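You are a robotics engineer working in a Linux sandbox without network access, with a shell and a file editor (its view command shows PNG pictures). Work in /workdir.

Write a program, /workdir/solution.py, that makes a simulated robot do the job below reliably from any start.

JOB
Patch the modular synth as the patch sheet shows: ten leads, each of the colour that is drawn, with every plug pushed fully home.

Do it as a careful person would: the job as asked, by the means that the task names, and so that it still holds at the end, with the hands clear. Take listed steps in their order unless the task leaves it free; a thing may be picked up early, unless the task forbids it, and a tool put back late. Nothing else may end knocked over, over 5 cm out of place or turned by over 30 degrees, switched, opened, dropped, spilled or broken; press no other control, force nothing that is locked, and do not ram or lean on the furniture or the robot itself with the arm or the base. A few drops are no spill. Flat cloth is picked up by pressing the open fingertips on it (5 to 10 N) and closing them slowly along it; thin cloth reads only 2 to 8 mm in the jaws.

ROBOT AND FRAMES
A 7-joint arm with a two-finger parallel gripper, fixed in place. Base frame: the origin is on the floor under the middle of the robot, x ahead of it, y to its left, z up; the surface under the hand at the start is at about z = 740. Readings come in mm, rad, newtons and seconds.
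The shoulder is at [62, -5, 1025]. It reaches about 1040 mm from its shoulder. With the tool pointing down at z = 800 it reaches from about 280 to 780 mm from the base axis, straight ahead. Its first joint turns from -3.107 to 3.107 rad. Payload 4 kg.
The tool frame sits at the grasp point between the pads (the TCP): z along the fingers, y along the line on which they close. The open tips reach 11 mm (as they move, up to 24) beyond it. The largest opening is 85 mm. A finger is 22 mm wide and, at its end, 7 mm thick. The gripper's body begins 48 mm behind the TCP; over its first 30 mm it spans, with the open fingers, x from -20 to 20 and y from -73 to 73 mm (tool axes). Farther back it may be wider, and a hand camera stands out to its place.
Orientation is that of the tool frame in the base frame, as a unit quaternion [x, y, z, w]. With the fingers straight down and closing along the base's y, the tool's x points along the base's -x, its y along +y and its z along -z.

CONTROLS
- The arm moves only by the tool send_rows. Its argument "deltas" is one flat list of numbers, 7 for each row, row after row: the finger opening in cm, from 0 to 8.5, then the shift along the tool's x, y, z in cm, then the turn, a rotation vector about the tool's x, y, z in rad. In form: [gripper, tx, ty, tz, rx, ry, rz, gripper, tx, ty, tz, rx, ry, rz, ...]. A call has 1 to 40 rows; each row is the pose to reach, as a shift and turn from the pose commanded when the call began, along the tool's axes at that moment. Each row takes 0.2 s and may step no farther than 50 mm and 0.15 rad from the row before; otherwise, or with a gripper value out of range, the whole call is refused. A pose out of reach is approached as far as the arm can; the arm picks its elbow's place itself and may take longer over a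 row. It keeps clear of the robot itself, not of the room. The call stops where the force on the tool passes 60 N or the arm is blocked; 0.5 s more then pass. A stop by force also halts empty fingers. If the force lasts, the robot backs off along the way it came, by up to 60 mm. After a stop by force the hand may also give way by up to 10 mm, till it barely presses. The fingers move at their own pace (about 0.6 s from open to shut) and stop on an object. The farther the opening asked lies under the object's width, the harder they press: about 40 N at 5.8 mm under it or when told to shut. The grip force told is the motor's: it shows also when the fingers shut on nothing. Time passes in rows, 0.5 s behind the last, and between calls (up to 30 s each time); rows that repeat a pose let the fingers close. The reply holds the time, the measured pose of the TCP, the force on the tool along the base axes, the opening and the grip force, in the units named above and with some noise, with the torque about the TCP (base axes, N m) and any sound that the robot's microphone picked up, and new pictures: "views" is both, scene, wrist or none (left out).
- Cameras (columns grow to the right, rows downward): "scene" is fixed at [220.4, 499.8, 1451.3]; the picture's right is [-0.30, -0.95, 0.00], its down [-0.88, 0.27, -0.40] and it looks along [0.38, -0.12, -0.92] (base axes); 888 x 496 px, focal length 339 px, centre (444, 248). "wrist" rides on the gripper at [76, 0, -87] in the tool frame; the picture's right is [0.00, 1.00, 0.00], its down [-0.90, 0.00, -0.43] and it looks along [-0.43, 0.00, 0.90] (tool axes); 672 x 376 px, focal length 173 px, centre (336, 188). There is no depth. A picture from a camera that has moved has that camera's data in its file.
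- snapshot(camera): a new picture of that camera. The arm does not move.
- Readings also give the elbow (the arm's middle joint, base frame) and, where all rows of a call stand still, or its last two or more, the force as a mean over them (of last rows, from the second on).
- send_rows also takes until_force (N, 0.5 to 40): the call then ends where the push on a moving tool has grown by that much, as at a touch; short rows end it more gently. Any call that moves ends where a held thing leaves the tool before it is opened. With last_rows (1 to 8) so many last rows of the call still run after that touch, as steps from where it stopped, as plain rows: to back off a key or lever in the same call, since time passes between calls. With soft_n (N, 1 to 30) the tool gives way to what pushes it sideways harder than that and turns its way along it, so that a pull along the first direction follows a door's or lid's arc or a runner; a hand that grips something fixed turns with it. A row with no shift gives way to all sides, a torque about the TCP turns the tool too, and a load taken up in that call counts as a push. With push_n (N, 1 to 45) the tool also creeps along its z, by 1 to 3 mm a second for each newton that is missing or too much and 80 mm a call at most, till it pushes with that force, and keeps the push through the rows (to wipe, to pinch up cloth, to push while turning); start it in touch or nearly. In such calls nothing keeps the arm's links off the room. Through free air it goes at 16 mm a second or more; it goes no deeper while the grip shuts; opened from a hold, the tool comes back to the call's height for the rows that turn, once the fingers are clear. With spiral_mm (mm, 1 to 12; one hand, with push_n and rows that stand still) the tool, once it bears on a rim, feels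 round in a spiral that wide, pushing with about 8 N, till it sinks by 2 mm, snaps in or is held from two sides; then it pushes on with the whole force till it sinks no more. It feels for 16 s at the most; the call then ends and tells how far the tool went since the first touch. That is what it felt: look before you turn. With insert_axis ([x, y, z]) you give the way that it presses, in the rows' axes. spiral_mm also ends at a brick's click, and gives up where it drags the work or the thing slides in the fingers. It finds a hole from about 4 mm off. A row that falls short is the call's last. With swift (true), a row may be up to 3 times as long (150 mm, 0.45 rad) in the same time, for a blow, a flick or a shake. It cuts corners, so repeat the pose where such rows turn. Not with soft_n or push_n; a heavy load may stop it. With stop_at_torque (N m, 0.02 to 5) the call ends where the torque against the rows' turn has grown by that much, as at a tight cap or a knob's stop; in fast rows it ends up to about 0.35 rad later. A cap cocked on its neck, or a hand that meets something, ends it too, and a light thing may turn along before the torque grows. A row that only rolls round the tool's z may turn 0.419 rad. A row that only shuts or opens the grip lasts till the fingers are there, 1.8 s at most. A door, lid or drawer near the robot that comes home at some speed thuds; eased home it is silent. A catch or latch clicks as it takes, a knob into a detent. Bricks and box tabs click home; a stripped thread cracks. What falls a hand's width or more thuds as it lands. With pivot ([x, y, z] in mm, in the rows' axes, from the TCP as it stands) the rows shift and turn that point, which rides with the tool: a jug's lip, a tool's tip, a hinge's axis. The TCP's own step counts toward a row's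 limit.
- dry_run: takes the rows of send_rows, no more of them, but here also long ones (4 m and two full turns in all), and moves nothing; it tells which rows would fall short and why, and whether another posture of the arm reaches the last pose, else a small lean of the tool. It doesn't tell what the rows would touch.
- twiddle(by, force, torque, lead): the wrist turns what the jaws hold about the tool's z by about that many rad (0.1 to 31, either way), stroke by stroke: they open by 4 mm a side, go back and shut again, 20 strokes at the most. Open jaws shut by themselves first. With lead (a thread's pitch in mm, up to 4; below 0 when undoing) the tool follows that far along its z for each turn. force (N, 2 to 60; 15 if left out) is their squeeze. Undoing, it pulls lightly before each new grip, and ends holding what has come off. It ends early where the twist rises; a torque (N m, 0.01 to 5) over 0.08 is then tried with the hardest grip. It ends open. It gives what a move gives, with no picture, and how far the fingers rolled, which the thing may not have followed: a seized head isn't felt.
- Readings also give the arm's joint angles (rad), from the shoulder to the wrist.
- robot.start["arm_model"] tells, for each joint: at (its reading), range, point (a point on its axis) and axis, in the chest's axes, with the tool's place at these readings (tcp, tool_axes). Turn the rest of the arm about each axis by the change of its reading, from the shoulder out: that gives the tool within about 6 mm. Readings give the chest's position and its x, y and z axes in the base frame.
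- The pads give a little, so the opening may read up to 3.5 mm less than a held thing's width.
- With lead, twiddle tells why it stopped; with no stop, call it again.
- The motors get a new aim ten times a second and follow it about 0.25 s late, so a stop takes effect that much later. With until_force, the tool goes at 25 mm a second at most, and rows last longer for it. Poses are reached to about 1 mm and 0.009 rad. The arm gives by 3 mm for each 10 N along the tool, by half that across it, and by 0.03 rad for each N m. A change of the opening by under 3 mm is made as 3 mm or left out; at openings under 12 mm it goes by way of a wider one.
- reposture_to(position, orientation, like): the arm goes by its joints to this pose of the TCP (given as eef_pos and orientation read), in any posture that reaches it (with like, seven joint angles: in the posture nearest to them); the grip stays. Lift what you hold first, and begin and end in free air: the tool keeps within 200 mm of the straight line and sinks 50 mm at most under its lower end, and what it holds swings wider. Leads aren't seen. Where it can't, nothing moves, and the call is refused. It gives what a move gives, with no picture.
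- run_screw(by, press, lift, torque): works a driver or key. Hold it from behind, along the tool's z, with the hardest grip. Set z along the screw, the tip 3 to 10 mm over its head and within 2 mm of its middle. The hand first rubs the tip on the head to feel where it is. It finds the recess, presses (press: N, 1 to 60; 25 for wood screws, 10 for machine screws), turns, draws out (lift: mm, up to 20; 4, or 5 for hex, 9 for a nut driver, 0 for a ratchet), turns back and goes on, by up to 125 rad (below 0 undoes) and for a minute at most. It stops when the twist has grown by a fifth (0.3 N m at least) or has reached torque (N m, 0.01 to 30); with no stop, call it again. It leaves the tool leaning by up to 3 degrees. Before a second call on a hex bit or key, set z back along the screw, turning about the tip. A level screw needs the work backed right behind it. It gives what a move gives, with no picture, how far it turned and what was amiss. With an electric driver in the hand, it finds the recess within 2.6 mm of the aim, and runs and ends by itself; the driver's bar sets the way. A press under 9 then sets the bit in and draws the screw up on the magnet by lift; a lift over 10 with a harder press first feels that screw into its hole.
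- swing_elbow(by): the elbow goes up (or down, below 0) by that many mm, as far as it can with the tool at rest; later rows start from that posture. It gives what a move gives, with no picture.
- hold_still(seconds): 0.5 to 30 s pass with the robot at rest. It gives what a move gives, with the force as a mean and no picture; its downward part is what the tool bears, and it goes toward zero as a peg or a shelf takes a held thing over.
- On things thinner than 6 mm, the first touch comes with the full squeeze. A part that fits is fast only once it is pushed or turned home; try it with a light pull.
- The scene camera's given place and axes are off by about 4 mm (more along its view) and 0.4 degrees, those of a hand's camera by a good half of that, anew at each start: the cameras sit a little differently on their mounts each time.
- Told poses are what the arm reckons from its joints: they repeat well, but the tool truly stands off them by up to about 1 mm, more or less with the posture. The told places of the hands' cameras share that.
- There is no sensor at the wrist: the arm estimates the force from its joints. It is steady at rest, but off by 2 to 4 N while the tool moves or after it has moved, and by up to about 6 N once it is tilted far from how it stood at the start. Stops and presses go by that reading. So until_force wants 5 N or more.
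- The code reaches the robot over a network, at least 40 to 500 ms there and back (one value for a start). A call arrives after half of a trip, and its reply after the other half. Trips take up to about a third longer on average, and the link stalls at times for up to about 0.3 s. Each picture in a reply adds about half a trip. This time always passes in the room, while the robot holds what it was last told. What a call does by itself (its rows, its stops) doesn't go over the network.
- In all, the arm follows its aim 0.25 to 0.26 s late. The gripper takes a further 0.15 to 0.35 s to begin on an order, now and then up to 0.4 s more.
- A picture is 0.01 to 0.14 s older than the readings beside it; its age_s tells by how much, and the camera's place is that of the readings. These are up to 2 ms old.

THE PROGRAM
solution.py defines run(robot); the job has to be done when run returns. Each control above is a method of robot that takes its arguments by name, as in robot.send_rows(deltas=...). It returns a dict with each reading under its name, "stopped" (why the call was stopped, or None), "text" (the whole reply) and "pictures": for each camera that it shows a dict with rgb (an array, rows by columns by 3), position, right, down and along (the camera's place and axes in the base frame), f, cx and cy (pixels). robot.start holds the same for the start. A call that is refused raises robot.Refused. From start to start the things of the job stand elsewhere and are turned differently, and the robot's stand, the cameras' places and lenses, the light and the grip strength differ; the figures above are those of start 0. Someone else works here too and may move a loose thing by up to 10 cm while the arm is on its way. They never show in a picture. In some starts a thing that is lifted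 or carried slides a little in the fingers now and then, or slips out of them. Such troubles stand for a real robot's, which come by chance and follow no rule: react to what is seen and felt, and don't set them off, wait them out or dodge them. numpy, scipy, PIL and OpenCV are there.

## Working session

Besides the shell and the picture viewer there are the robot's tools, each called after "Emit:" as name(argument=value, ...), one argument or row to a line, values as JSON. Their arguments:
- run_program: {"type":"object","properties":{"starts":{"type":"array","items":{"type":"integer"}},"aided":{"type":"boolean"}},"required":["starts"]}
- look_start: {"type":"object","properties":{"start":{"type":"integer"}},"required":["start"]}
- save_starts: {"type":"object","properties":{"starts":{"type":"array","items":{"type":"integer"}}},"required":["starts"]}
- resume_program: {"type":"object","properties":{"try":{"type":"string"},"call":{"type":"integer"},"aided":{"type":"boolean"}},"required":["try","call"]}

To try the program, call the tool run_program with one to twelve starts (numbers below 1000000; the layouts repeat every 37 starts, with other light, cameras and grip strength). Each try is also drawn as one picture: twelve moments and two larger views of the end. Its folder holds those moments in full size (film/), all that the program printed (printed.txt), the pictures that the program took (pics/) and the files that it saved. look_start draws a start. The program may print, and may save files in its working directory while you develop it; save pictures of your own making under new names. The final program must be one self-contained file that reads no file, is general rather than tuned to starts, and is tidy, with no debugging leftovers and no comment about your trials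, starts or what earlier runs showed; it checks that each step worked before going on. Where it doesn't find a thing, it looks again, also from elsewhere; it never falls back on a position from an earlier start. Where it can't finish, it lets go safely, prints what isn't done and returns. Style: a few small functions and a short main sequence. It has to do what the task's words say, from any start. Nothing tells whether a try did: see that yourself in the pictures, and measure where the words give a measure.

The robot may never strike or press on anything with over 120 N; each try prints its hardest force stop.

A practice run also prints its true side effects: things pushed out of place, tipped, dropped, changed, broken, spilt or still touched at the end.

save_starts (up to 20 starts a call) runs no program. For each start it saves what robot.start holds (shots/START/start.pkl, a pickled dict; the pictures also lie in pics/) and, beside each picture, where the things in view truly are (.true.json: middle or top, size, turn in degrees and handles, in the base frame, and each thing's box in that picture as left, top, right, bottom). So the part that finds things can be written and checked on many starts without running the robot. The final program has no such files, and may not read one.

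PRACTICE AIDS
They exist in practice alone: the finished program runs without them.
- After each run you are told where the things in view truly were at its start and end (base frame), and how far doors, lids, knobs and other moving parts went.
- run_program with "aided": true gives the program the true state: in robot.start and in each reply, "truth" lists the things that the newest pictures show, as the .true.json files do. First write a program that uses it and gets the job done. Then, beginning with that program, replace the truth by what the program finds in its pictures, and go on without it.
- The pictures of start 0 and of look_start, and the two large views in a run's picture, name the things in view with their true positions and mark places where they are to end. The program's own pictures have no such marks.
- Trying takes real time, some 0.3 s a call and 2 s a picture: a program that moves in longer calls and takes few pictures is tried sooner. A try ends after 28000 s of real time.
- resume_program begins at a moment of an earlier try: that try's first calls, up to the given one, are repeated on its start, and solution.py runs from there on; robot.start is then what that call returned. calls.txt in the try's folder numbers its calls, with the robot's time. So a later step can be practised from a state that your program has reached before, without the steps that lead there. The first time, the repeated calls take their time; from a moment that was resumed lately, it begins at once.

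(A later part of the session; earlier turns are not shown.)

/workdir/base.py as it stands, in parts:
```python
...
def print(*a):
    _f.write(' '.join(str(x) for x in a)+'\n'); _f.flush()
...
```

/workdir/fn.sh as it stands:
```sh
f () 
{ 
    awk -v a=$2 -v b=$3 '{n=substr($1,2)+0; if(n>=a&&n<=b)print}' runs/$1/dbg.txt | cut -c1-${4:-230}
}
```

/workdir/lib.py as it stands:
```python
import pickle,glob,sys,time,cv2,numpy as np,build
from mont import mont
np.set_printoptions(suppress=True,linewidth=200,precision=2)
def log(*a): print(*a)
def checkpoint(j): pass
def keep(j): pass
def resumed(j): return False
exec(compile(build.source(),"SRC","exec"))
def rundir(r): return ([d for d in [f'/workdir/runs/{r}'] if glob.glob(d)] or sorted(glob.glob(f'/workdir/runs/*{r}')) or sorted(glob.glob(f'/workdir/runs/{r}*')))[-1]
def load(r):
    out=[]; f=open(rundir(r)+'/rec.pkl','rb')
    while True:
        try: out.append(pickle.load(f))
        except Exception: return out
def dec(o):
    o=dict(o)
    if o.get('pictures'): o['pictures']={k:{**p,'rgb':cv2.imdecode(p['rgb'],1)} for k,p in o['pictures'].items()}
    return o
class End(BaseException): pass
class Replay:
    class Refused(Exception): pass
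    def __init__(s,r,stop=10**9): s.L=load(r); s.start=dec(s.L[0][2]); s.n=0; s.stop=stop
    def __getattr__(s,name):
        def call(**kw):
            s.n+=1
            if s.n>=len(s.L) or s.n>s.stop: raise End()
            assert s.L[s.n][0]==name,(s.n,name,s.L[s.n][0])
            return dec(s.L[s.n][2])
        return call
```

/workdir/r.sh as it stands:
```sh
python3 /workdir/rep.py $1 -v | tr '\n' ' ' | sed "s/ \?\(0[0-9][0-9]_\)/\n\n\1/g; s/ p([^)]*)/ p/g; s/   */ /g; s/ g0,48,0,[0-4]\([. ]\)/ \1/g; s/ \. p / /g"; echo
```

Emit:
run_program(
  starts=[22,54,14,42,43,40,21,271,53,52,84,93],
)

```text
start 22: the program ran to its end; ended at 2550 s after 1069 calls; force stops 0; side effects: none; picture: runs/024_start22/film.png
truly, at the start (base frame, mm): yellow patch lead middle [369.0, 292.0, 744.0]; yellow patch plug middle [408.0, 379.0, 745.0], turned 145.0 degrees; yellow patch plug middle [438.0, 356.0, 746.0], turned 144.0 degrees; blue patch lead middle [524.0, 154.0, 743.0]; blue patch plug middle [571.0, 235.0, 745.0], turned 139.0 degrees; blue patch plug middle [597.0, 213.0, 745.0], turned 139.0 degrees; yellow patch lead middle [226.0, 503.0, 743.0]; yellow patch plug middle [278.0, 582.0, 745.0], turned 136.0 degrees; yellow patch plug middle [303.0, 558.0, 745.0], turned 136.0 degrees; red patch lead middle [400.0, 754.0, 743.0]; red patch plug middle [340.0, 682.0, 745.0], turned 150.0 degrees; red patch plug middle [369.0, 665.0, 745.0], turned 150.0 degrees; green patch lead middle [480.0, 198.0, 743.0]; green patch plug middle [520.0, 283.0, 745.0], turned 144.0 degrees; green patch plug middle [548.0, 263.0, 745.0], turned 144.0 degrees; green patch lead middle [389.0, 401.0, 743.0]
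truly, at the end (base frame, mm): yellow patch lead middle [410.0, 512.0, 854.0]; yellow patch plug middle [480.0, 521.0, 798.0], turned 128.0 degrees; blue patch lead middle [451.0, 469.0, 849.0]; blue patch plug middle [522.0, 479.0, 798.0], turned 131.0 degrees; blue patch plug middle [501.0, 542.0, 827.0], turned 112.0 degrees; yellow patch lead middle [489.0, 433.0, 853.0]; yellow patch plug middle [564.0, 436.0, 798.0], turned 163.0 degrees; yellow patch plug middle [522.0, 520.0, 827.0], turned 99.0 degrees; red patch lead middle [573.0, 350.0, 830.0]; red patch plug middle [647.0, 350.0, 798.0], turned -56.0 degrees; red patch plug middle [627.0, 413.0, 827.0], turned 98.0 degrees; green patch lead middle [558.0, 393.0, 837.0]; green patch plug middle [585.0, 456.0, 827.0], turned -49.0 degrees; green patch plug middle [627.0, 371.0, 798.0], turned -47.0 degrees; green patch lead middle [587.0, 339.0, 844.0]; green patch plug middle [668.0, 328.0, 798.0], turned 164.0 degrees

start 54: the program ran to its end; ended at 2774 s after 1287 calls; force stops 0; side effects: none; picture: runs/024_start54/film.png
truly, at the start (base frame, mm): yellow patch lead middle [202.0, 338.0, 743.0]; yellow patch plug middle [246.0, 421.0, 745.0], turned 142.0 degrees; yellow patch plug middle [273.0, 400.0, 745.0], turned 142.0 degrees; blue patch lead middle [329.0, 167.0, 743.0]; blue patch plug middle [376.0, 248.0, 745.0], turned 139.0 degrees; blue patch plug middle [402.0, 226.0, 745.0], turned 139.0 degrees; yellow patch lead middle [20.0, 451.0, 743.0]; yellow patch plug middle [65.0, 534.0, 745.0], turned 141.0 degrees; yellow patch plug middle [91.0, 512.0, 745.0], turned 141.0 degrees; red patch lead middle [223.0, 791.0, 743.0]; red patch plug middle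 [180.0, 708.0, 745.0], turned 163.0 degrees; red patch plug middle [212.0, 698.0, 745.0], turned 163.0 degrees; green patch lead middle [320.0, 244.0, 743.0]; green patch plug middle [355.0, 331.0, 745.0], turned 147.0 degrees; green patch plug middle [384.0, 313.0, 745.0], turned 147.0 degrees; green patch lead middle [149.0, 396.0, 743.0]
truly, at the end (base frame, mm): yellow patch lead middle [196.0, 531.0, 854.0]; yellow patch plug middle [248.0, 601.0, 827.0], turned 116.0 degrees; blue patch lead middle [236.0, 486.0, 848.0]; blue patch plug middle [307.0, 493.0, 798.0], turned 127.0 degrees; blue patch plug middle [288.0, 557.0, 827.0], turned 97.0 degrees; yellow patch lead middle [267.0, 456.0, 834.0]; yellow patch plug middle [347.0, 449.0, 798.0], turned 123.0 degrees; yellow patch plug middle [309.0, 535.0, 827.0], turned 105.0 degrees; red patch lead middle [352.0, 365.0, 837.0]; red patch plug middle [428.0, 360.0, 798.0], turned -42.0 degrees; red patch plug middle [410.0, 424.0, 827.0], turned 69.0 degrees; green patch lead middle [329.0, 391.0, 836.0]; green patch plug middle [408.0, 382.0, 798.0], turned 91.0 degrees; green patch plug middle [369.0, 468.0, 827.0], turned 105.0 degrees; green patch lead middle [371.0, 351.0, 846.0]; green patch plug middle [389.0, 447.0, 827.0], turned -155.0 degrees

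start 14: the program ran to its end; ended at 4007 s after 1752 calls; force stops 0; side effects: none; picture: runs/024_start14/film.png
truly, at the start (base frame, mm): yellow patch lead middle [407.0, 69.0, 743.0]; yellow patch plug middle [501.0, 73.0, 745.0], turned 82.0 degrees; yellow patch plug middle [496.0, 40.0, 745.0], turned 82.0 degrees; blue patch lead middle [422.0, -161.0, 743.0]; blue patch plug middle [514.0, -141.0, 745.0], turned 92.0 degrees; blue patch plug middle [515.0, -175.0, 745.0], turned 92.0 degrees; yellow patch lead middle [376.0, 293.0, 743.0]; yellow patch plug middle [471.0, 294.0, 745.0], turned 80.0 degrees; yellow patch plug middle [465.0, 261.0, 745.0], turned 80.0 degrees; green patch lead middle [395.0, -24.0, 745.0]; green patch plug middle [479.0, -69.0, 745.0], turned 54.0 degrees; green patch plug middle [451.0, -98.0, 745.0], turned 47.0 degrees; green patch lead middle [405.0, 124.0, 743.0]; green patch plug middle [496.0, 149.0, 745.0], turned 94.0 degrees; green patch plug middle [499.0, 115.0, 745.0], turned 94.0 degrees; red patch lead middle [385.0, -264.0, 743.0]
truly, at the end (base frame, mm): yellow patch lead middle [509.0, 193.0, 842.0]; blue patch lead middle [512.0, 126.0, 846.0]; blue patch plug middle [571.0, 85.0, 798.0], turned 88.0 degrees; yellow patch lead middle [517.0, 81.0, 839.0]; yellow patch plug middle [574.0, 25.0, 798.0], turned 80.0 degrees; red patch lead middle [526.0, -40.0, 834.0]; red patch plug middle [580.0, -95.0, 798.0], turned -94.0 degrees; red patch plug middle [606.0, -34.0, 827.0], turned -14.0 degrees; green patch lead middle [529.0, -6.0, 824.0]; green patch plug middle [578.0, -65.0, 798.0], turned 103.0 degrees; green patch plug middle [604.0, 26.0, 827.0], turned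 83.0 degrees; green patch lead middle [528.0, -59.0, 843.0]; green patch plug middle [581.0, -125.0, 798.0], turned 89.0 degrees; green patch plug middle [605.0, -4.0, 827.0], turned 65.0 degrees; red patch lead middle [535.0, 25.0, 826.0]; red patch plug middle [577.0, -35.0, 798.0], turned 89.0 degrees

start 42: the program ran to its end; ended at 2854 s after 1304 calls; force stops 0; side effects: none; picture: runs/024_start42/film.png
truly, at the start (base frame, mm): yellow patch lead middle [312.0, 167.0, 743.0]; yellow patch plug middle [405.0, 184.0, 745.0], turned 90.0 degrees; yellow patch plug middle [405.0, 150.0, 745.0], turned 90.0 degrees; blue patch lead middle [294.0, -26.0, 743.0]; blue patch plug middle [387.0, -19.0, 745.0], turned 84.0 degrees; blue patch plug middle [384.0, -53.0, 745.0], turned 84.0 degrees; yellow patch lead middle [455.0, 397.0, 746.0]; yellow patch plug middle [525.0, 461.0, 745.0], turned 118.0 degrees; yellow patch plug middle [542.0, 431.0, 745.0], turned 118.0 degrees; red patch lead middle [557.0, 376.0, 743.0]; red patch plug middle [466.0, 400.0, 745.0], turned 86.0 degrees; red patch plug middle [463.0, 366.0, 745.0], turned 85.0 degrees; green patch lead middle [382.0, 8.0, 743.0]; green patch plug middle [474.0, 2.0, 745.0], turned 79.0 degrees; green patch plug middle [468.0, -32.0, 745.0], turned 79.0 degrees; green patch lead middle [365.0, 240.0, 743.0]
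truly, at the end (base frame, mm): yellow patch lead middle [477.0, 280.0, 851.0]; blue patch lead middle [479.0, 219.0, 851.0]; blue patch plug middle [536.0, 178.0, 798.0], turned 88.0 degrees; yellow patch lead middle [483.0, 177.0, 836.0]; yellow patch plug middle [536.0, 118.0, 798.0], turned 75.0 degrees; red patch lead middle [489.0, 20.0, 836.0]; red patch plug middle [567.0, 58.0, 827.0], turned -69.0 degrees; red patch plug middle [537.0, -2.0, 798.0], turned -85.0 degrees; green patch lead middle [484.0, 85.0, 827.0]; green patch plug middle [537.0, 28.0, 798.0], turned 87.0 degrees; green patch plug middle [566.0, 118.0, 827.0], turned 59.0 degrees; green patch lead middle [488.0, 36.0, 847.0]; green patch plug middle [566.0, 88.0, 827.0], turned 162.0 degrees; green patch plug middle [538.0, -32.0, 798.0], turned 93.0 degrees; red patch lead middle [485.0, 127.0, 841.0]; red patch plug middle [537.0, 58.0, 798.0], turned 92.0 degrees

start 43: the program ran to its end; ended at 3238 s after 1404 calls; force stops 0; side effects: none; picture: runs/024_start43/film.png
truly, at the start (base frame, mm): yellow patch lead middle [357.0, 397.0, 743.0]; yellow patch plug middle [423.0, 465.0, 745.0], turned 125.0 degrees; yellow patch plug middle [442.0, 437.0, 745.0], turned 125.0 degrees; blue patch lead middle [503.0, 219.0, 743.0]; blue patch plug middle [551.0, 300.0, 745.0], turned 139.0 degrees; blue patch plug middle [577.0, 277.0, 745.0], turned 139.0 degrees; yellow patch lead middle [186.0, 499.0, 743.0]; yellow patch plug middle [242.0, 576.0, 745.0], turned 154.0 degrees; red patch lead middle [369.0, 688.0, 743.0]; red patch plug middle [313.0, 613.0, 745.0], turned 133.0 degrees; green patch lead middle [463.0, 288.0, 743.0]; green patch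 plug middle [517.0, 364.0, 745.0], turned 134.0 degrees; green patch plug middle [541.0, 340.0, 745.0], turned 134.0 degrees; green patch lead middle [305.0, 418.0, 743.0]; green patch plug middle [358.0, 496.0, 745.0], turned 135.0 degrees; green patch plug middle [383.0, 472.0, 745.0], turned 135.0 degrees
truly, at the end (base frame, mm): yellow patch lead middle [370.0, 542.0, 852.0]; blue patch lead middle [412.0, 499.0, 851.0]; blue patch plug middle [482.0, 508.0, 798.0], turned 130.0 degrees; yellow patch lead middle [443.0, 472.0, 848.0]; yellow patch plug middle [523.0, 465.0, 798.0], turned 136.0 degrees; red patch lead middle [537.0, 370.0, 835.0]; red patch plug middle [606.0, 378.0, 798.0], turned -52.0 degrees; red patch plug middle [586.0, 442.0, 827.0], turned -24.0 degrees; green patch lead middle [509.0, 402.0, 832.0]; green patch plug middle [585.0, 400.0, 798.0], turned 157.0 degrees; green patch lead middle [557.0, 400.0, 844.0]; green patch plug middle [565.0, 464.0, 827.0], turned 95.0 degrees; green patch plug middle [627.0, 356.0, 798.0], turned 135.0 degrees; red patch lead middle [481.0, 437.0, 832.0]; red patch plug middle [564.0, 421.0, 798.0], turned 123.0 degrees; white patch lead middle [473.0, 445.0, 822.0]

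start 40: the program ran to its end; ended at 3693 s after 1499 calls; force stops 0; side effects: none; picture: runs/024_start40/film.png
truly, at the start (base frame, mm): yellow patch lead middle [254.0, 293.0, 743.0]; yellow patch plug middle [317.0, 363.0, 745.0], turned 127.0 degrees; yellow patch plug middle [338.0, 336.0, 745.0], turned 127.0 degrees; blue patch lead middle [437.0, 141.0, 743.0]; blue patch plug middle [481.0, 223.0, 745.0], turned 142.0 degrees; blue patch plug middle [508.0, 202.0, 745.0], turned 142.0 degrees; yellow patch lead middle [76.0, 475.0, 743.0]; yellow patch plug middle [161.0, 516.0, 745.0], turned 105.0 degrees; yellow patch plug middle [170.0, 483.0, 745.0], turned 105.0 degrees; red patch lead middle [328.0, 687.0, 743.0]; red patch plug middle [266.0, 617.0, 745.0], turned 149.0 degrees; red patch plug middle [295.0, 599.0, 745.0], turned 149.0 degrees; green patch lead middle [364.0, 198.0, 744.0]; green patch plug middle [425.0, 265.0, 745.0], turned 125.0 degrees; green patch plug middle [450.0, 244.0, 745.0], turned 128.0 degrees; green patch lead middle [224.0, 335.0, 743.0]
truly, at the end (base frame, mm): yellow patch lead middle [298.0, 456.0, 854.0]; blue patch lead middle [338.0, 413.0, 849.0]; blue patch plug middle [409.0, 419.0, 798.0], turned 129.0 degrees; yellow patch lead middle [370.0, 379.0, 851.0]; yellow patch plug middle [449.0, 375.0, 798.0], turned 125.0 degrees; red patch lead middle [459.0, 277.0, 824.0]; red patch plug middle [511.0, 350.0, 827.0], turned -109.0 degrees; red patch plug middle [529.0, 285.0, 798.0], turned -58.0 degrees; green patch lead middle [434.0, 310.0, 837.0]; green patch plug middle [509.0, 308.0, 798.0], turned 137.0 degrees; green patch plug middle [471.0, 394.0, 827.0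], turned 104.0 degrees; green patch lead middle [465.0, 285.0, 838.0]; green patch plug middle [491.0, 372.0, 827.0], turned -132.0 degrees; green patch plug middle [549.0, 263.0, 798.0], turned 136.0 degrees; red patch lead middle [406.0, 350.0, 835.0]; red patch plug middle [489.0, 330.0, 798.0], turned 142.0 degrees

start 21: the program ran to its end; ended at 2381 s after 1158 calls; force stops 0; side effects: none; picture: runs/024_start21/film.png
truly, at the start (base frame, mm): yellow patch lead middle [186.0, 354.0, 743.0]; yellow patch plug middle [244.0, 428.0, 745.0], turned 131.0 degrees; yellow patch plug middle [266.0, 403.0, 745.0], turned 131.0 degrees; blue patch lead middle [347.0, 199.0, 743.0]; blue patch plug middle [404.0, 274.0, 745.0], turned 133.0 degrees; blue patch plug middle [427.0, 249.0, 745.0], turned 133.0 degrees; yellow patch lead middle [-9.0, 526.0, 743.0]; yellow patch plug middle [76.0, 568.0, 745.0], turned 105.0 degrees; yellow patch plug middle [85.0, 535.0, 745.0], turned 105.0 degrees; red patch lead middle [227.0, 800.0, 743.0]; red patch plug middle [181.0, 719.0, 745.0], turned 161.0 degrees; red patch plug middle [213.0, 707.0, 745.0], turned 161.0 degrees; green patch lead middle [301.0, 265.0, 743.0]; green patch plug middle [361.0, 339.0, 745.0], turned 129.0 degrees; green patch plug middle [381.0, 310.0, 745.0], turned 133.0 degrees; green patch lead middle [150.0, 406.0, 743.0]
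truly, at the end (base frame, mm): yellow patch lead middle [188.0, 534.0, 852.0]; yellow patch plug middle [259.0, 542.0, 798.0], turned 133.0 degrees; yellow patch plug middle [240.0, 606.0, 827.0], turned 118.0 degrees; blue patch lead middle [231.0, 490.0, 853.0]; blue patch plug middle [300.0, 498.0, 798.0], turned 130.0 degrees; blue patch plug middle [281.0, 562.0, 827.0], turned 118.0 degrees; yellow patch lead middle [260.0, 460.0, 834.0]; yellow patch plug middle [341.0, 454.0, 798.0], turned 121.0 degrees; yellow patch plug middle [301.0, 540.0, 828.0], turned 112.0 degrees; red patch lead middle [348.0, 352.0, 833.0]; red patch plug middle [422.0, 366.0, 798.0], turned -53.0 degrees; red patch plug middle [403.0, 430.0, 827.0], turned -13.0 degrees; green patch lead middle [323.0, 394.0, 833.0]; green patch plug middle [402.0, 388.0, 798.0], turned 126.0 degrees; green patch plug middle [363.0, 474.0, 827.0], turned 103.0 degrees; green patch lead middle [351.0, 352.0, 835.0]

start 271: the program ran to its end; ended at 3119 s after 1513 calls; force stops 0; side effects: none; picture: runs/024_start271/film.png
truly, at the start (base frame, mm): yellow patch lead middle [410.0, 17.0, 743.0]; yellow patch plug middle [503.0, 30.0, 745.0], turned 87.0 degrees; yellow patch plug middle [501.0, -4.0, 745.0], turned 87.0 degrees; blue patch lead middle [305.0, -236.0, 743.0]; blue patch plug middle [380.0, -180.0, 745.0], turned 116.0 degrees; blue patch plug middle [395.0, -210.0, 745.0], turned 116.0 degrees; yellow patch lead middle [386.0, 223.0, 743.0]; yellow patch plug middle [460.0, 281.0, 745.0], turned 117.0 degrees; yellow patch plug middle [476.0, 251.0, 745.0], turned 117.0 degrees; red patch plug middle [667.0, 260.0, 745.0], turned 81.0 degrees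; green patch lead middle [367.0, -140.0, 743.0]; green patch plug middle [456.0, -112.0, 745.0], turned 97.0 degrees; green patch plug middle [461.0, -145.0, 745.0], turned 97.0 degrees; green patch lead middle [332.0, 32.0, 744.0]; green patch plug middle [424.0, 51.0, 745.0], turned 91.0 degrees; green patch plug middle [424.0, 17.0, 746.0], turned 90.0 degrees
truly, at the end (base frame, mm): yellow patch lead middle [502.0, 132.0, 845.0]; yellow patch plug middle [588.0, 148.0, 827.0], turned 58.0 degrees; blue patch lead middle [503.0, 70.0, 848.0]; blue patch plug middle [561.0, 28.0, 798.0], turned 90.0 degrees; yellow patch lead middle [511.0, 33.0, 838.0]; yellow patch plug middle [562.0, -32.0, 798.0], turned 87.0 degrees; yellow patch plug middle [590.0, 58.0, 827.0], turned 37.0 degrees; red patch lead middle [518.0, -91.0, 844.0]; red patch plug middle [564.0, -152.0, 798.0], turned -96.0 degrees; red patch plug middle [593.0, -92.0, 827.0], turned 13.0 degrees; green patch lead middle [511.0, -76.0, 837.0]; green patch plug middle [564.0, -122.0, 798.0], turned 93.0 degrees; green patch plug middle [592.0, -32.0, 827.0], turned 65.0 degrees; green patch lead middle [513.0, -116.0, 846.0]; green patch plug middle [565.0, -182.0, 798.0], turned 90.0 degrees; green patch plug middle [592.0, -62.0, 827.0], turned 67.0 degrees

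start 53: the program ran to its end; ended at 3101 s after 1468 calls; force stops 0; side effects: none; picture: runs/024_start53/film.png
truly, at the start (base frame, mm): yellow patch lead middle [236.0, 340.0, 743.0]; yellow patch plug middle [295.0, 414.0, 745.0], turned 131.0 degrees; yellow patch plug middle [317.0, 388.0, 745.0], turned 131.0 degrees; blue patch lead middle [390.0, 175.0, 743.0]; blue patch plug middle [445.0, 252.0, 745.0], turned 134.0 degrees; blue patch plug middle [468.0, 227.0, 745.0], turned 134.0 degrees; yellow patch lead middle [52.0, 463.0, 743.0]; yellow patch plug middle [100.0, 544.0, 745.0], turned 139.0 degrees; yellow patch plug middle [126.0, 521.0, 745.0], turned 139.0 degrees; red patch lead middle [266.0, 738.0, 743.0]; red patch plug middle [202.0, 669.0, 745.0], turned 148.0 degrees; red patch plug middle [231.0, 651.0, 745.0], turned 148.0 degrees; green patch lead middle [317.0, 239.0, 743.0]; green patch plug middle [387.0, 301.0, 745.0], turned 121.0 degrees; green patch plug middle [405.0, 272.0, 745.0], turned 121.0 degrees; green patch lead middle [176.0, 377.0, 743.0]
truly, at the end (base frame, mm): yellow patch lead middle [227.0, 480.0, 859.0]; blue patch lead middle [270.0, 439.0, 848.0]; blue patch plug middle [340.0, 451.0, 798.0], turned 135.0 degrees; yellow patch lead middle [303.0, 409.0, 839.0]; yellow patch plug middle [383.0, 409.0, 798.0], turned 136.0 degrees; red patch lead middle [397.0, 309.0, 827.0]; red patch plug middle [470.0, 326.0, 798.0], turned -52.0 degrees; red patch plug middle [447.0, 389.0, 827.0], turned -5.0 degrees; green patch lead middle [367.0, 353.0, 835.0]; green patch plug middle [402.0, 430.0, 828.0], turned -130.0 degrees; green patch plug middle [448.0, 347.0, 798.0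], turned 144.0 degrees; green patch lead middle [413.0, 339.0, 841.0]; green patch plug middle [425.0, 410.0, 827.0], turned -9.0 degrees; green patch plug middle [491.0, 305.0, 798.0], turned 141.0 degrees; red patch lead middle [341.0, 378.0, 842.0]; red patch plug middle [426.0, 368.0, 798.0], turned 140.0 degrees

start 52: the program ran to its end; ended at 2769 s after 1226 calls; force stops 0; side effects: none; picture: runs/024_start52/film.png
truly, at the start (base frame, mm): yellow patch lead middle [376.0, 148.0, 743.0]; yellow patch plug middle [467.0, 173.0, 745.0], turned 95.0 degrees; yellow patch plug middle [470.0, 139.0, 745.0], turned 95.0 degrees; blue patch lead middle [401.0, -34.0, 743.0]; blue patch plug middle [495.0, -30.0, 745.0], turned 82.0 degrees; blue patch plug middle [490.0, -64.0, 745.0], turned 82.0 degrees; yellow patch lead middle [274.0, 362.0, 742.0]; yellow patch plug middle [367.0, 377.0, 745.0], turned 88.0 degrees; yellow patch plug middle [366.0, 343.0, 746.0], turned 88.0 degrees; green patch lead middle [364.0, 24.0, 743.0]; green patch plug middle [457.0, 40.0, 745.0], turned 89.0 degrees; green patch plug middle [456.0, 6.0, 745.0], turned 89.0 degrees; green patch lead middle [349.0, 249.0, 743.0]; green patch plug middle [442.0, 254.0, 745.0], turned 82.0 degrees; green patch plug middle [438.0, 220.0, 745.0], turned 82.0 degrees; red patch lead middle [333.0, -92.0, 743.0]
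truly, at the end (base frame, mm): yellow patch lead middle [492.0, 263.0, 856.0]; blue patch lead middle [494.0, 203.0, 854.0]; blue patch plug middle [551.0, 163.0, 798.0], turned 91.0 degrees; yellow patch lead middle [496.0, 158.0, 845.0]; yellow patch plug middle [552.0, 103.0, 798.0], turned 89.0 degrees; red patch lead middle [495.0, 27.0, 845.0]; red patch plug middle [582.0, 44.0, 827.0], turned -145.0 degrees; red patch plug middle [553.0, -17.0, 798.0], turned -92.0 degrees; green patch lead middle [497.0, 68.0, 837.0]; green patch plug middle [553.0, 13.0, 798.0], turned 93.0 degrees; green patch plug middle [581.0, 104.0, 827.0], turned 62.0 degrees; green patch lead middle [529.0, 34.0, 842.0]; green patch plug middle [582.0, 74.0, 827.0], turned -59.0 degrees; green patch plug middle [554.0, -47.0, 798.0], turned 97.0 degrees; red patch lead middle [500.0, 112.0, 840.0]; red patch plug middle [553.0, 43.0, 798.0], turned 93.0 degrees

start 84: the program ran to its end; ended at 3069 s after 1408 calls; force stops 0; side effects: none; picture: runs/024_start84/film.png
truly, at the start (base frame, mm): yellow patch lead middle [196.0, 357.0, 743.0]; yellow patch plug middle [257.0, 429.0, 745.0], turned 129.0 degrees; yellow patch plug middle [279.0, 402.0, 745.0], turned 129.0 degrees; blue patch lead middle [305.0, 216.0, 745.0]; blue patch plug middle [386.0, 265.0, 746.0], turned 110.0 degrees; blue patch plug middle [400.0, 224.0, 745.0], turned 107.0 degrees; yellow patch lead middle [99.0, 510.0, 744.0]; yellow patch plug middle [81.0, 604.0, 745.0], turned -179.0 degrees; yellow patch plug middle [126.0, 601.0, 745.0], turned 174.0 degrees; red patch lead middle [247.0, 718.0, 743.0]; red patch plug middle [162.0, 680.0, 745.0], turned 124.0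 degrees; red patch plug middle [181.0, 652.0, 745.0], turned 124.0 degrees; green patch lead middle [289.0, 233.0, 746.0]; green patch plug middle [334.0, 314.0, 746.0], turned 140.0 degrees; green patch plug middle [361.0, 295.0, 746.0], turned 142.0 degrees; green patch lead middle [176.0, 426.0, 743.0]
truly, at the end (base frame, mm): yellow patch lead middle [216.0, 553.0, 853.0]; blue patch lead middle [340.0, 430.0, 848.0]; blue patch plug middle [455.0, 434.0, 827.0], turned -53.0 degrees; blue patch plug middle [350.0, 499.0, 798.0], turned -47.0 degrees; yellow patch lead middle [296.0, 474.0, 844.0]; yellow patch plug middle [371.0, 478.0, 798.0], turned 126.0 degrees; red patch lead middle [380.0, 397.0, 840.0]; red patch plug middle [455.0, 392.0, 798.0], turned -48.0 degrees; red patch plug middle [434.0, 456.0, 828.0], turned 101.0 degrees; green patch lead middle [358.0, 412.0, 842.0]; green patch plug middle [433.0, 413.0, 799.0], turned 144.0 degrees; green patch plug middle [392.0, 498.0, 827.0], turned 107.0 degrees; green patch lead middle [398.0, 384.0, 849.0]; green patch plug middle [413.0, 477.0, 827.0], turned -122.0 degrees; green patch plug middle [476.0, 371.0, 798.0], turned 134.0 degrees; red patch lead middle [328.0, 448.0, 841.0]

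start 93: the program ran to its end; ended at 2703 s after 1202 calls; force stops 0; side effects: none; picture: runs/024_start93/film.png
truly, at the start (base frame, mm): yellow patch lead middle [371.0, 125.0, 743.0]; yellow patch plug middle [465.0, 129.0, 745.0], turned 82.0 degrees; yellow patch plug middle [461.0, 95.0, 745.0], turned 82.0 degrees; blue patch lead middle [372.0, -102.0, 743.0]; blue patch plug middle [463.0, -78.0, 745.0], turned 94.0 degrees; blue patch plug middle [466.0, -112.0, 745.0], turned 94.0 degrees; yellow patch lead middle [376.0, 321.0, 744.0]; yellow patch plug middle [454.0, 371.0, 745.0], turned 110.0 degrees; yellow patch plug middle [468.0, 341.0, 745.0], turned 113.0 degrees; red patch lead middle [632.0, 315.0, 743.0]; red patch plug middle [560.0, 376.0, 745.0], turned 60.0 degrees; red patch plug middle [543.0, 347.0, 745.0], turned 60.0 degrees; green patch lead middle [331.0, -7.0, 743.0]; green patch plug middle [425.0, -8.0, 745.0], turned 79.0 degrees; green patch plug middle [417.0, -41.0, 745.0], turned 78.0 degrees; green patch lead middle [369.0, 187.0, 743.0]
truly, at the end (base frame, mm): yellow patch lead middle [472.0, 214.0, 846.0]; yellow patch plug middle [561.0, 227.0, 827.0], turned 57.0 degrees; blue patch lead middle [471.0, 154.0, 847.0]; blue patch plug middle [527.0, 108.0, 798.0], turned 84.0 degrees; blue patch plug middle [559.0, 167.0, 827.0], turned 43.0 degrees; yellow patch lead middle [473.0, 110.0, 833.0]; yellow patch plug middle [525.0, 48.0, 798.0], turned 82.0 degrees; yellow patch plug middle [558.0, 137.0, 827.0], turned 61.0 degrees; red patch lead middle [460.0, -32.0, 828.0]; red patch plug middle [521.0, -72.0, 798.0], turned -87.0 degrees; red patch plug middle [553.0, -13.0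, 827.0], turned -58.0 degrees; green patch lead middle [471.0, 20.0, 832.0]; green patch plug middle [522.0, -42.0, 798.0], turned 84.0 degrees; green patch plug middle [555.0, 47.0, 827.0], turned 55.0 degrees; green patch lead middle [482.0, -23.0, 842.0]; green patch plug middle [553.0, 17.0, 827.0], turned -57.0 degrees
```

```bash
cd /workdir; sh r.sh 024 | cut -c1-2200; cat runs/024_*/printed.txt
```

```text
024_start14 4007s 5256r 35:gP7 g0,0,0,17 68:rP6 g180,17,0,2 98:gP5 g0,-12,0,1 129:rP4 g0,0,0,1 161:yP3 g0,0,0,0 191:bP2 g0,0,0,3 224:yL2 g0,0,0,0 RG 253:yL2 288:yU0 g0,48,4,0....................... p !355:the plug did not snap in! 369:yU0 g0,42,3,0 RG 404:yU0 440:wL3 g-180,12,0,0 RG 470:wL3 g-10,36,0,0. p 507:wU1 g0,36,7,0. p 543:bL4 g0,0,0,0 RG 574:bL4 g-0,48,0,0. p 609:bU2 649:bL5 690:yL6 g10,48,0,0. p 727:yU3 765:wL7 g20,12,0,7 !780:the fingers closed to 0.0 mm, not on o! 795:wL7 g180,12,0,20 RG 829:wL7 g0,36,0,18 !843:something is under the fingers! 858:wL7 g0,12,0,20 !872:something is under the fingers! 887:wL7 g0,48,0,15 !899:something is under the fingers! 913:wL7 g0,36,0,22 !928:something is under the fingers! 943:wL7 g0,12,0,0 RG 980:wL7 g0,48,0,5 RG 1016:wL7 g0,36,0,0 RG 1050:wL7 g0,48,0,19. p 1090:wU5 g0,48,3,0. p 1126:rL8 g0,12,0,0 RG 1157:rL8 1195:rU4 p p 1245:gL9 g180,8,0,2 RG 1277:gL9 g0,48,0,8. p 1316:gU6 1355:bU9 g10,-24,0,0 RG 1386:bU9 g10,36,14,0.... p !1415:the plug did not snap in! 1430:bU9 g0,0,0,0 RG !1449:the hand was held up on its way! <1453:WRIGGLE> <1456:WRIGGLE> <1461:WRIGGLE> 1475:bU9 g0,-24,1,2 RG 1507:bU9 g0,36,5,0... p p p 1559:rL10 g-180,19,0,1 RG 1593:rL10 ... p 1637:rU8 g0,36,11,0. p 1673:gL11 g10,48,0,3. p 1712:gU7 g0,42,0,0. p DONE

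024_start21 2381s 3338r 34:gP7 g-180,11,0,6 70:rP6 g-180,22,0,0 !79:the fingers closed to 0.0 mm, not on o! 92:rP6 g-180,13,0,0 122:gP5 g0,0,0,14 153:rP4 g0,-12,0,1 185:yP3 g0,12,0,0 215:bP2 g0,12,0,7 245:yL2 g0,0,0,0 RG 275:yL2 311:yU0 g0,48,1,0. p p 351:wL3 g0,-12,0,0 RG 381:wL3 ... p <415:WRIGGLE> 429:wU1 g0,42,0,0. p 466:bL4 g0,-12,0,6 RG 496:bL4 533:bU2 569:bL5 605:yL6 g10,48,0,1. p 644:yU3 680:wL7 g180,12,0,0 RG 710:wL7 746:wU5 g0,36,2,1. p 784:rL8 824:rU4 p 866:gL9 g0,48,0,8. p 904:gU6 941:bU9 g0,36,1,0. p 975:rL10 1014:rU8 g-10,48,4,6. p 1051:gL11 1087:gU7 g-180,6,0,0 RG 1119:gU7 g-0,48,0,2. p DONE

024_start22 2550s 3518r 33:gP7 g0,12,0,2 63:rP6 g-170,24,0,1 92:gP5 g-170,10,0,2 125:rP4 g10,12,0,2 155:yP3 g0,12,0,0 184:bP2 g0,12,0,0 214:yL2 g0,0,0,0 RG 241:yL2 281:yU0 g0,48,1,0. p p 321:wL3 g-10,48,0,0. p p 364:wU1 399:bL4 g10,42,0,3. p 433:bU2 469:bL5 g10,36,0,1. p 504:yL6 g0,36,0,0.. p 541:yU3 577:wL7 g-170,22,0,0 RG 606:wL7 640:wU5 p 681:rL8 g0,42,0,2. p 715:rU4 751:gL9 g-180,29,0,8 RG 782:gL9 g10,48,0,4. p 820:gU6 g-20,36,0,1. p p 861:bU9 g10,36,1,0. p 897:rL10 g-180,18,0,0 RG 925:rL10 960:rU8 g0,36,0,0. p 997:gL11 g0,36,0,0. p 1032:gU7 DONE

024_start271 3119s 4281r 35:gP7 g-0,-24,0,5 68:rP6 g-10,24,0,1 !78:the fingers closed to 0.0 mm, not on o! 92:rP6 g-180,38,0,5 !102:the fingers closed to 0.0 mm, not on o! 116:rP6 g0,-12,0,3 !126:the fingers closed to 0.0 mm, not on o! 140:rP6 g-180,24,0,2 171:gP5 g0,-24,0,1 202:rP4 g0,0,0,2 234:yP3 g0,0,0,0 265:bP2 g0,0,0,1 296:yL2 g0,0,0,0 RG 327:yL2 g10,36,0,0. p 360:yU0 g0,48,3,0 RG 391:yU0 !397:the hand was held up on its way! 414:yU0 452:wL3 g0,-12,0,0 RG 481:wL3 .. p 521:wU1 558:bL4 g10,48,0,4. p 593:bU2 634:bL5 g10,48,0,0. p 679:yL6 g10,48,0,1. p 716:yU3  !733:the fingers closed to 14.5 mm, not on ! 748:yU3 g-10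,48,0,1 !764:the fingers closed to 14.0 mm, not on ! 779:yU3  !795:the fingers closed to 14.0 mm, not on ! 810:yU3  !826:the fingers closed to 14.0 mm, not on ! 841:yU3  !857:the fingers closed to 14.5 mm, not on ! 872:yU3  !888:the fingers closed to 14.5 mm, not on ! 903:yU3 g0,24,7,0 RG 936:yU3 g-180,-25,9,4 RG 968:yU3 1006:wL7 g-180,12,0,0 RG 1035:wL7 1073:wU5 g0,36,1,0. p 1109:rL8 1144:rU4 1183:gL9 g10,48,0,6. p 1221:gU6 1258:bU9 g10,48,14,0. p 1295:rL10 g0,12,0,3 RG 1328:rL10 1369:rU8 g0,36,11,0 !1383:the fingers closed to 0.0 mm, not on o! 1398:rU8 g0,36,14,0. p 1435:gL11 g10,48,0,0. p 1473:gU7 g0,42,0,0. p DONE

024_start40 3693s 4809r 34:gP7 g160,36,0,16 71:rP6 g-180,11,0,0 102:gP5 g0,-12,0,20 133:rP4 g-170,12,0,3 170:yP3 g0,0,0,0 200:bP2 g-180,11,0,0 238:yL2 g0,0,0,0 RG 267:yL2 302:yU0 339:wL3 g0,0,0,1 RG 369:wL3 406:wU1 g-0,36,2,0. p 443:bL4 g10,48,0,1. p 478:bU2 516:bL5 552:yL6 g10,48,0,0. p 587:yU3 g0,42,2,0. p 626:wL7 g-180,14,0,0 RG 657:wL7 g10,36,0,0. p 693:wU5 g0,36,6,0. p 730:rL8 766:rU4 g10,48,21,20 !781:the fingers closed to 0.0 mm, not on o! <785:WRIGGLE> 800:rU4 g10,36,19,0... p p 847:gL9 g0,48,0,5. p 882:gU6 922:bU9 g-180,14,13,1 RG 954:bU9 g-180,-12,2,1 RG 986:bU9 g10,36,25,0 !998:something is under the fingers! 1012:bU9 g10,-24,0,0 RG 1043:bU9 g-20,-12,0,0 RG 1076:bU9 g10,42,17,0 RG 1111:bU9 g0,-24,0,0 RG 1142:bU9 g10,36,57,0. p 1178:rL10 g10,36,0,0. p 1218:rU8 !1229:the plug is not where it was! 1244:rU8 !1253:the plug is not where it was! 1268:rU8 !1277:the plug is not where it was! 1292:rU8 g-180,6,0,0 RG 1327:rU8  !1343:the fingers closed to 0.0 mm, not on o! 1358:rU8 g-10,48,0,2. p 1393:gL11 g-20,42,0,5. p 1429:gU7 g0,-24,0,0 RG 1461:gU7 g0,36,12,0. p DONE

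024_start42 2854s 4101r 34:gP7 g-180,11,0,3 70:rP6 g-180,27,0,5 101:gP5 g0,0,0,16 132:rP4 g0,-12,0,2 164:yP3 g0,12,0,2 195:bP2 g0,12,0,1 227:yL2 g0,-12,0,0 RG 257:yL2 295:yU0 331:wL3 g0,-12,0,0 RG 360:wL3 398:wU1 435:bL4 g0,-12,0,1 RG 466:bL4 501:bU2 537:bL5 g0,12,0,1 RG 568:bL5 g0,48,0,5.. p 609:yL6 g0,12,0,0 RG 640:yL6 g10,36,0,0. p 678:yU3 717:wL7 g-170,12,0,0 RG 746:wL7 782:wU5 g10,42,3,11.......... p 840:rL8 878:rU4 916:gL9 g10,48,0,0. p 954:gU6 991:bU9 g10,36,1,0. p 1027:rL10 g180,-20,0,6 !1045:the hand was held up on its way! 1059:rL10 g0,48,0,13. p 1099:rU8 1137:gL11 g0,36,0,1. p 1173:gU7 g10,36,52,0 !1188:the fingers closed to 0.0 mm, not on o! 1203:gU7 g20,-12,2,1 RG 1237:gU7 g0,36,12,0 !1249:no way to the jack! 1269:gU7 g0,36,9,0. p DONE

024_start43 3238s 4557r 36:gP7 g160,23,0,15 73:rP6 g180,12,0,0 <93:thud> 103:gP5 g0,12,0,2 135:rP4 g0,12,0,1 165:yP3 g0,12,0,1 195:bP2 g0,12,0,2 227:yL2 g-10,48,0,1. p p 271:yU0 g0,48,1,0. p p 314:wL3 g0,12,0,0 RG 346:wL3 386:wU1 423:bL4 g10,42,0,2. p 459:bU2 497:bL5 g0,36,0,20. p p 538:yL6 g0,36,0,0. p p 579:yU3 g-10,48,0,5. p !601:the pin is not in the jack! 615:yU3 g0,12,0,2 !629:the hand was held up on its way! 642:yU3 g0,12,0,3 RG 674:yU3 g-10,48,30,1. p 712:wL7 g-180,12,0,0 RG 741:wL7 p 782:wU5 g0,36,2,0. p 817:rL8 g0,36,0,16. p p 856:rU4 p 899:gL9 g0,42,0,19. p 935:gU6 p 978:bU9 g10,48,3,0. p 1016:rL10 g0,-12,0,0 RG 1047:rL10 p 1091:rU8 g0,36,17,0............................... !1171:the pin did not find the jack! 1189:rU8 g0,36,29,1 !1201:the fingers closed to 0.0 mm, not on o! 1215:rU8 g10,48,48,11 RG 1250:rU8 p 1293:gL11 g-180,23,0,0 RG <1316:thud> 1326:gL11 g-10,48,0,18. p 1362:gU7 p DONE

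024_start52 2769s 3764r 34:gP7 g-180,10,0,0 70:rP6 g-180,32,0,4 !79:the fingers closed to 0.0 mm, not on o! 92:rP6 g-10,0,0,0 126:gP5 g0,-24,0,3 157:rP4 g0,-24,0,3 189:yP3 g0,-24,0,10 220:bP2 g0,12,0,0 251:yL2 g0,0,0,0 RG 281:yL2 320:yU0 g0,42,1,0. p 355:wL3 g-0,-12,0,0 RG 385:wL3 421:wU1 g0,42,0,0. p 459:bL4 g0,0,0,9 RG 490:bL4 526:bU2 562:bL5 g0,12,0,0 RG 594:bL5 g10,36,0,8. p 630:yL6 g0,12,0,1 RG 663:yL6 g10,36,0,15... p 704:yU3 742:wL7 g180,-0,0,0 RG 772:wL7 812:wU5 g0,36,2,0. p 852:rL8 g0,12,0,1 RG 885:rL8 g0,36,0,14... p 926:rU4 964:gL9 g0,48,0,10. p 1001:gU6 1038:bU9 g0,36,0,0. p 1074:rL10 1112:rU8 1149:gL11 g0,48,0,5.... p 1191:gU7 g0,36,11,0. p DONE

024_start53 3100s 4693r 34:gP7 g170,11,0,9 71:rP6 g-180,13,0,4 102:gP5 g160,10,0,13 137:rP4 g0,-24,0,9 169:yP3 g0,12,0,1 197:bP2 g0,0,0,1 230:yL2 g0,0,0,1 RG 259:yL2 295:yU0 328:wL3 g0,0,0,0 RG 359:wL3 g-0,48,0,0. p 398:wU1 433:bL4 g0,0,0,1 RG 463:bL4 g-0,48,0,0. p 499:bU2 537:bL5 576:yL6 g0,12,0,0 RG 608:yL6 g10,42,0,1. p 646:yU3 684:wL7 g-180,12,0,0 RG 715:wL7 753:wU5 g0,36,10,0.. p 793:rL8 g0,48,0,7. p 830:rU4 869:gL9 905:gU6 g20,-12,0,13 RG 939:gU6 g0,36,12,0. p 974:bU9 g0,36,0,0. p 1011:rL10 g-180,22,0,1 RG 1045:rL10 ... p 1089:rU8 g-10,36,7,1. p 1127:gL11 g0,48,0,9. p 1162:gU7 g0,36,16,0............................... !1242:the pin did not find the jack! 1266:gU7 g-180,40,1,0 RG 1296:gU7 g-30,48,5,6 !1313:the fingers closed to 0.0 mm, not on o! 1329:gU7 g30,48,0,5............................. !1411:the plug slipped or is held up! 1433:gU7 g0,48,23,3. p DONE

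024_start54 2774s 3920r 34:gP7 g170,23,0,12 70:rP6 g-180,17,0,4 99:gP5 g0,0,0,18 130:rP4 g0,-24,0,10 162:yP3 g0,12,0,1 193:bP2 g0,0,0,2 223:yL2 g0,0,0,0 RG 253:yL2 294:yU0 329:wL3 g0,-12,0,0 RG 358:wL3 g0,48,0,9 !373:something is under the fingers! 388:wL3 p 430:wU1 g-10,36,7,0. p 467:bL4 g0,-12,0,1 RG 497:bL4 537:bU2 g10,48,0,0. p 575:bL5 g0,12,0,3 RG 608:bL5 g-10,48,0,1. p 645:yL6 g10,48,0,0.. p 692:yU3 728:wL7 g-180,12,0,0 RG 758:wL7 ... p p 806:wU5 g0,36,14,0. p 845:rL8 g0,12,0,1 RG 876:rL8 g10,36,0,4. p 913:rU4 952:gL9 g10,48,0,0. p 995:gU6 1032:bU9 g30,36,13,6S. p p 1073:rL10 g0,48,0,5. p 1111:rU8 g0,36,6,0. p 1148:gL11 g-0,48,0,2. p 1187:gU7 g10,48,35,0 !1201:something is under the fingers! 1216:gU7 g20,36,17,3S RG 1250:gU7 g0,36,20,0S. p DONE

024_start84 3068s 4258r 36:gP7 g170,23,0,14 73:rP6 g0,0,0,6 107:gP5 g0,-24,0,3 138:rP4 g10,0,0,2 170:yP3 g0,12,0,1 203:bP2 g0,12,0,0 235:yL2 g0,0,0,1 RG 264:yL2 g0,42,0,0. p 299:yU0 334:wL3 g0,-12,0,0 RG 363:wL3 401:wU1 p 441:bL4 g0,-12,0,0 RG 470:bL4 g-0,12,0,1 RG 502:bL4 g20,48,0,3. p 539:bU2 g0,48,1,0. p 576:bL5 g20,0,0,0 RG 604:bL5 642:yL6 g10,48,0,2. p 677:yU3 g0,36,1,1. p 715:wL7 g0,0,0,0 RG 748:wL7 786:wU5 823:rL8 g0,12,0,0 RG 863:rL8 p 907:rU4 946:gL9 g-0,48,0,8......... p 1000:gU6 1038:bU9 g10,48,4,0. p 1072:rL10 p 1117:rU8 g-10,36,25,0 !1132:the fingers closed to 0.0 mm, not on o! 1146:rU8 g-10,36,14,0........ p p 1201:gL11 g-10,48,0,1. p 1238:gU7 g10,48,33,0 !1255:the fingers closed to 0.0 mm, not on o! 1271:gU7 g0,36,24,1 RG 1304:gU7 g0,36,13,0S RG 1337:gU7 g0,36,11,0 RG 1371:gU7 g10,36,14,1. p DONE

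024_start93 2703s 3734r 35:gP7 g170,24,0,10 73:rP6 g-0,12,0,0 107:gP5 g0,-12,0,8 138:rP4 g-170,11,0,1 175:yP3 g0,0,0,0 207:bP2 g-180,12,0,1 248:yL2 g0,0,0,0 RG 278:yL2 313:yU0 g0,48,3,0 RG 345:yU0 ... p p p 396:wL3 g0,0,0,0 RG 427:wL3 g10,48,0,0... p 466:wU1 502:bL4 g0,0,0,3 RG 532:bL4 571:bU2 611:bL5 648:yL6 g10,48,0,0. p 684:yU3 722:wL7 g-180,12,0,0 RG 753:wL7 g0,42,0,0. p 790:wU5 g0,36,5,0. p 828:rL8 p 870:rU4 g-10,36,6,0. p 906:gL9 g0,12,0,8 RG 935:gL9 g10,42,0,6. p 972:gU6 1009:bU9 g0,48,1,0. p 1048:rL10 g-0,48,0,2. p 1089:rU8 1129:gL11 1165:gU7 g-10,36,13,1.. p DONE 
```

```bash
cd /workdir && cp -r src src_v7b; . ./fn.sh; f 024_start271 68 150 210 | grep -v " fit"; f 024_start52 70 80 210| grep -v " fit"; f 024_start21 70 80 210| grep -v " fit"; python3 - <<'E'
from cordlib import *
for r,a,b in (('024_start271',68,150),('024_start52',70,80),('024_start21',70,80)):
    L=load(r); print([i for i in range(a+1,b) if L[i][2].get('pictures')])
E
```

```text
[68 104s 83r] loose red [105.12 273.38   9.09   3.03   0.7 ] [ 98.83 240.37   9.04   2.97   0.69] [ -48.2  -309.44    6.68   -0.48    0.64] [ -63.19 -339.95    6.63   -0.48    0.63]
[68 104s 83r] STEP red (2, 6) [ 0.7   0.39  0.2   1.69 -0.01  0.95 -0.49]
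[68 104s 83r] loose red [105.12 273.38   9.09   3.03   0.7 ] [ 98.83 240.37   9.04   2.97   0.69] [ -48.2  -309.44    6.68   -0.48    0.64] [ -63.19 -339.95    6.63   -0.48    0.63]
[71 110s 86r] recentre [-1.14  1.24  3.38]
[71 110s 87r] close [105.12 273.38   9.09   3.03  -0.32   0.7 ] 1 [105.94 274.76   6.16   2.95   0.13   0.61] [106.48 274.68  11.33   2.97   0.4    0.61]
[72 110s 87r] grasp [-10.  24.] 0 1 
[75 118s 90r] lowered False [-0.24 -0.13  0.14] [-0.2 -0.1  0.3]
[78 123s 94r] TROUBLE the fingers closed to 0.0 mm, not on one plug
[92 140s 144r] loose red [105.7  277.46   9.32   2.96   0.71] [ 99.28 240.38   8.61   2.98   0.7 ] [ -48.32 -309.42    6.75   -0.47    0.64] [ -63.4  -340.02    6.56   -0.49    0.64]
[92 140s 144r] STEP red (2, 6) [-0.63  0.77  0.44  1.05 -0.43  1.31  1.06]
[92 140s 144r] loose red [105.7  277.46   9.32   2.96   0.71] [ 99.28 240.38   8.61   2.98   0.7 ] [ -48.32 -309.42    6.75   -0.47    0.64] [ -63.4  -340.02    6.56   -0.49    0.64]
[96 150s 151r] close [105.7  277.46   9.32   2.96  -0.28   0.71] 1 [106.24 278.31   6.28   2.9    0.13   0.66] [106.62 278.24   8.24   2.91   0.24   0.66]
[97 150s 152r] grasp [-180.     37.82] 0 5 
[99 153s 154r] lowered False [ 0.11 -0.56 -0.91] [0.21 0.4  0.1 ]
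[102 157s 156r] TROUBLE the fingers closed to 0.0 mm, not on one plug
[103 158s 157r] swing 98 [ 0.86  0.89  0.61  1.39 -0.31  0.65 -0.52]
[116 173s 168r] recentre [-2.7   0.99  2.33]
[116 173s 173r] loose red [104.88 278.41   9.49   2.94   0.71] [ 98.84 240.58   9.06   2.98   0.69] [ -48.17 -309.53    6.55   -0.46    0.64] [ -63.18 -340.11    6.47   -0.49    0.63]
[116 173s 173r] STEP red (2, 6) [-0.62  0.77  0.46  1.06 -0.45  1.31  1.07]
[116 173s 173r] loose red [104.88 278.41   9.49   2.94   0.71] [ 98.84 240.58   9.06   2.98   0.69] [ -48.17 -309.53    6.55   -0.46    0.64] [ -63.18 -340.11    6.47   -0.49    0.63]
[120 188s 191r] stretch [106.33 268.43  53.8   -0.14   0.52   0.  ] [119.92 273.78  47.97  -0.31  -0.48] 0.71
[121 188s 192r] grasp [  0. -12.] 0 3 
[122 190s 193r] recentre [ 3.65 -0.52  0.69]
[123 192s 194r] lowered False [-0.67 -0.91 -0.91] [1.61 0.87 0.7 ]
[126 196s 196r] TROUBLE the fingers closed to 0.0 mm, not on one plug
[127 197s 196r] swing 95 [ 0.8   0.92  0.66  1.19 -0.4   0.97 -0.51]
[140 211s 212r] loose red [105.63 278.28   8.79   2.93   0.72] [ 99.07 240.4    8.8    2.97   0.7 ] [ -48.2  -309.37    6.69   -0.47    0.64] [ -63.16 -339.9     6.71   -0.48    0.63]
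[140 211s 212r] STEP red (2, 6) [-0.59  0.79  0.54  1.05 -0.51  1.33  1.11]
[140 211s 212r] loose red [105.63 278.28   8.79   2.93   0.72] [ 99.07 240.4    8.8    2.97   0.7 ] [ -48.2  -309.37    6.69   -0.47    0.64] [ -63.16 -339.9     6.71   -0.48    0.63]
[144 224s 222r] close [105.63 278.28   8.79   2.93  -0.28   0.72] 1 [105.8  279.4    6.03   2.87   0.04   0.65] [105.85 279.42   7.2    2.87   0.21   0.65]
[145 224s 224r] grasp [-180.     24.01] 0 2 
[147 228s 226r] lowered False [ 0.15  0.35 -0.33] [0.42 1.09 0.8 ]
[150 231s 229r] lane -520
[70 129s 145r] recentre [-2.98 -0.82  1.  ]
[70 129s 148r] loose red [ 71.24 278.99   6.65  -2.95   0.74] [ 76.39 245.68   9.02  -2.98   0.74] [-143.41 -237.05    7.34   -0.55    0.63] [-161.09 -266.12    7.15   -0.54    0.62]
[70 129s 148r] STEP red (2, 6) [ 0.82  0.55  0.04  1.41  0.09  1.08 -0.8 ]
[70 129s 148r] loose red [ 71.24 278.99   6.65  -2.95   0.74] [ 76.39 245.68   9.02  -2.98   0.74] [-143.41 -237.05    7.34   -0.55    0.63] [-161.09 -266.12    7.15   -0.54    0.62]
[73 136s 154r] close [ 71.24 278.99   6.65  -2.95  -0.04   0.74] 1 [ 70.32 278.69   6.8   -2.95   0.16   0.78] [ 70.31 278.66   6.47  -2.96   0.09   0.78]
[74 136s 155r] grasp [-180.     31.68] 0 4 
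[76 141s 157r] lowered False [0.45 0.12 0.29] [-0.98  1.52  0.8 ]
[79 145s 163r] TROUBLE the fingers closed to 0.0 mm, not on one plug
[70 155s 149r] loose red [ 58.73 290.72   6.44  -2.63   0.69] [ -99.18 -305.76    5.89    0.15    0.63] [-103.79 -272.15    5.78    0.14    0.63] [ 60.32 259.67  52.79   3.62   0.44]
[70 155s 149r] STEP red (2, 6) [ 1.54  0.68 -0.01  1.19  0.12  1.18 -0.85]
[70 155s 149r] loose red [ 58.73 290.72   6.44  -2.63   0.69] [ -99.18 -305.76    5.89    0.15    0.63] [-103.79 -272.15    5.78    0.14    0.63] [ 60.32 259.67  52.79   3.62   0.44]
[73 161s 154r] close [ 58.73 290.72   6.44  -2.63  -0.08   0.69] 1 [ 57.01 289.45   7.81  -2.65   0.19   0.73] [ 57.22 289.56   9.79  -2.66   0.35   0.73]
[74 161s 156r] grasp [-180.     22.17] 0 0 
[76 164s 158r] lowered False [-0.28 -0.57 -0.83] [0.6 0.8 0.1]
[79 168s 160r] TROUBLE the fingers closed to 0.0 mm, not on one plug
[70, 82, 84, 86, 88, 90, 92, 95, 106, 108, 110, 112, 114, 116, 119, 130, 132, 134, 136, 138, 140, 143]
[72]
[72]
```

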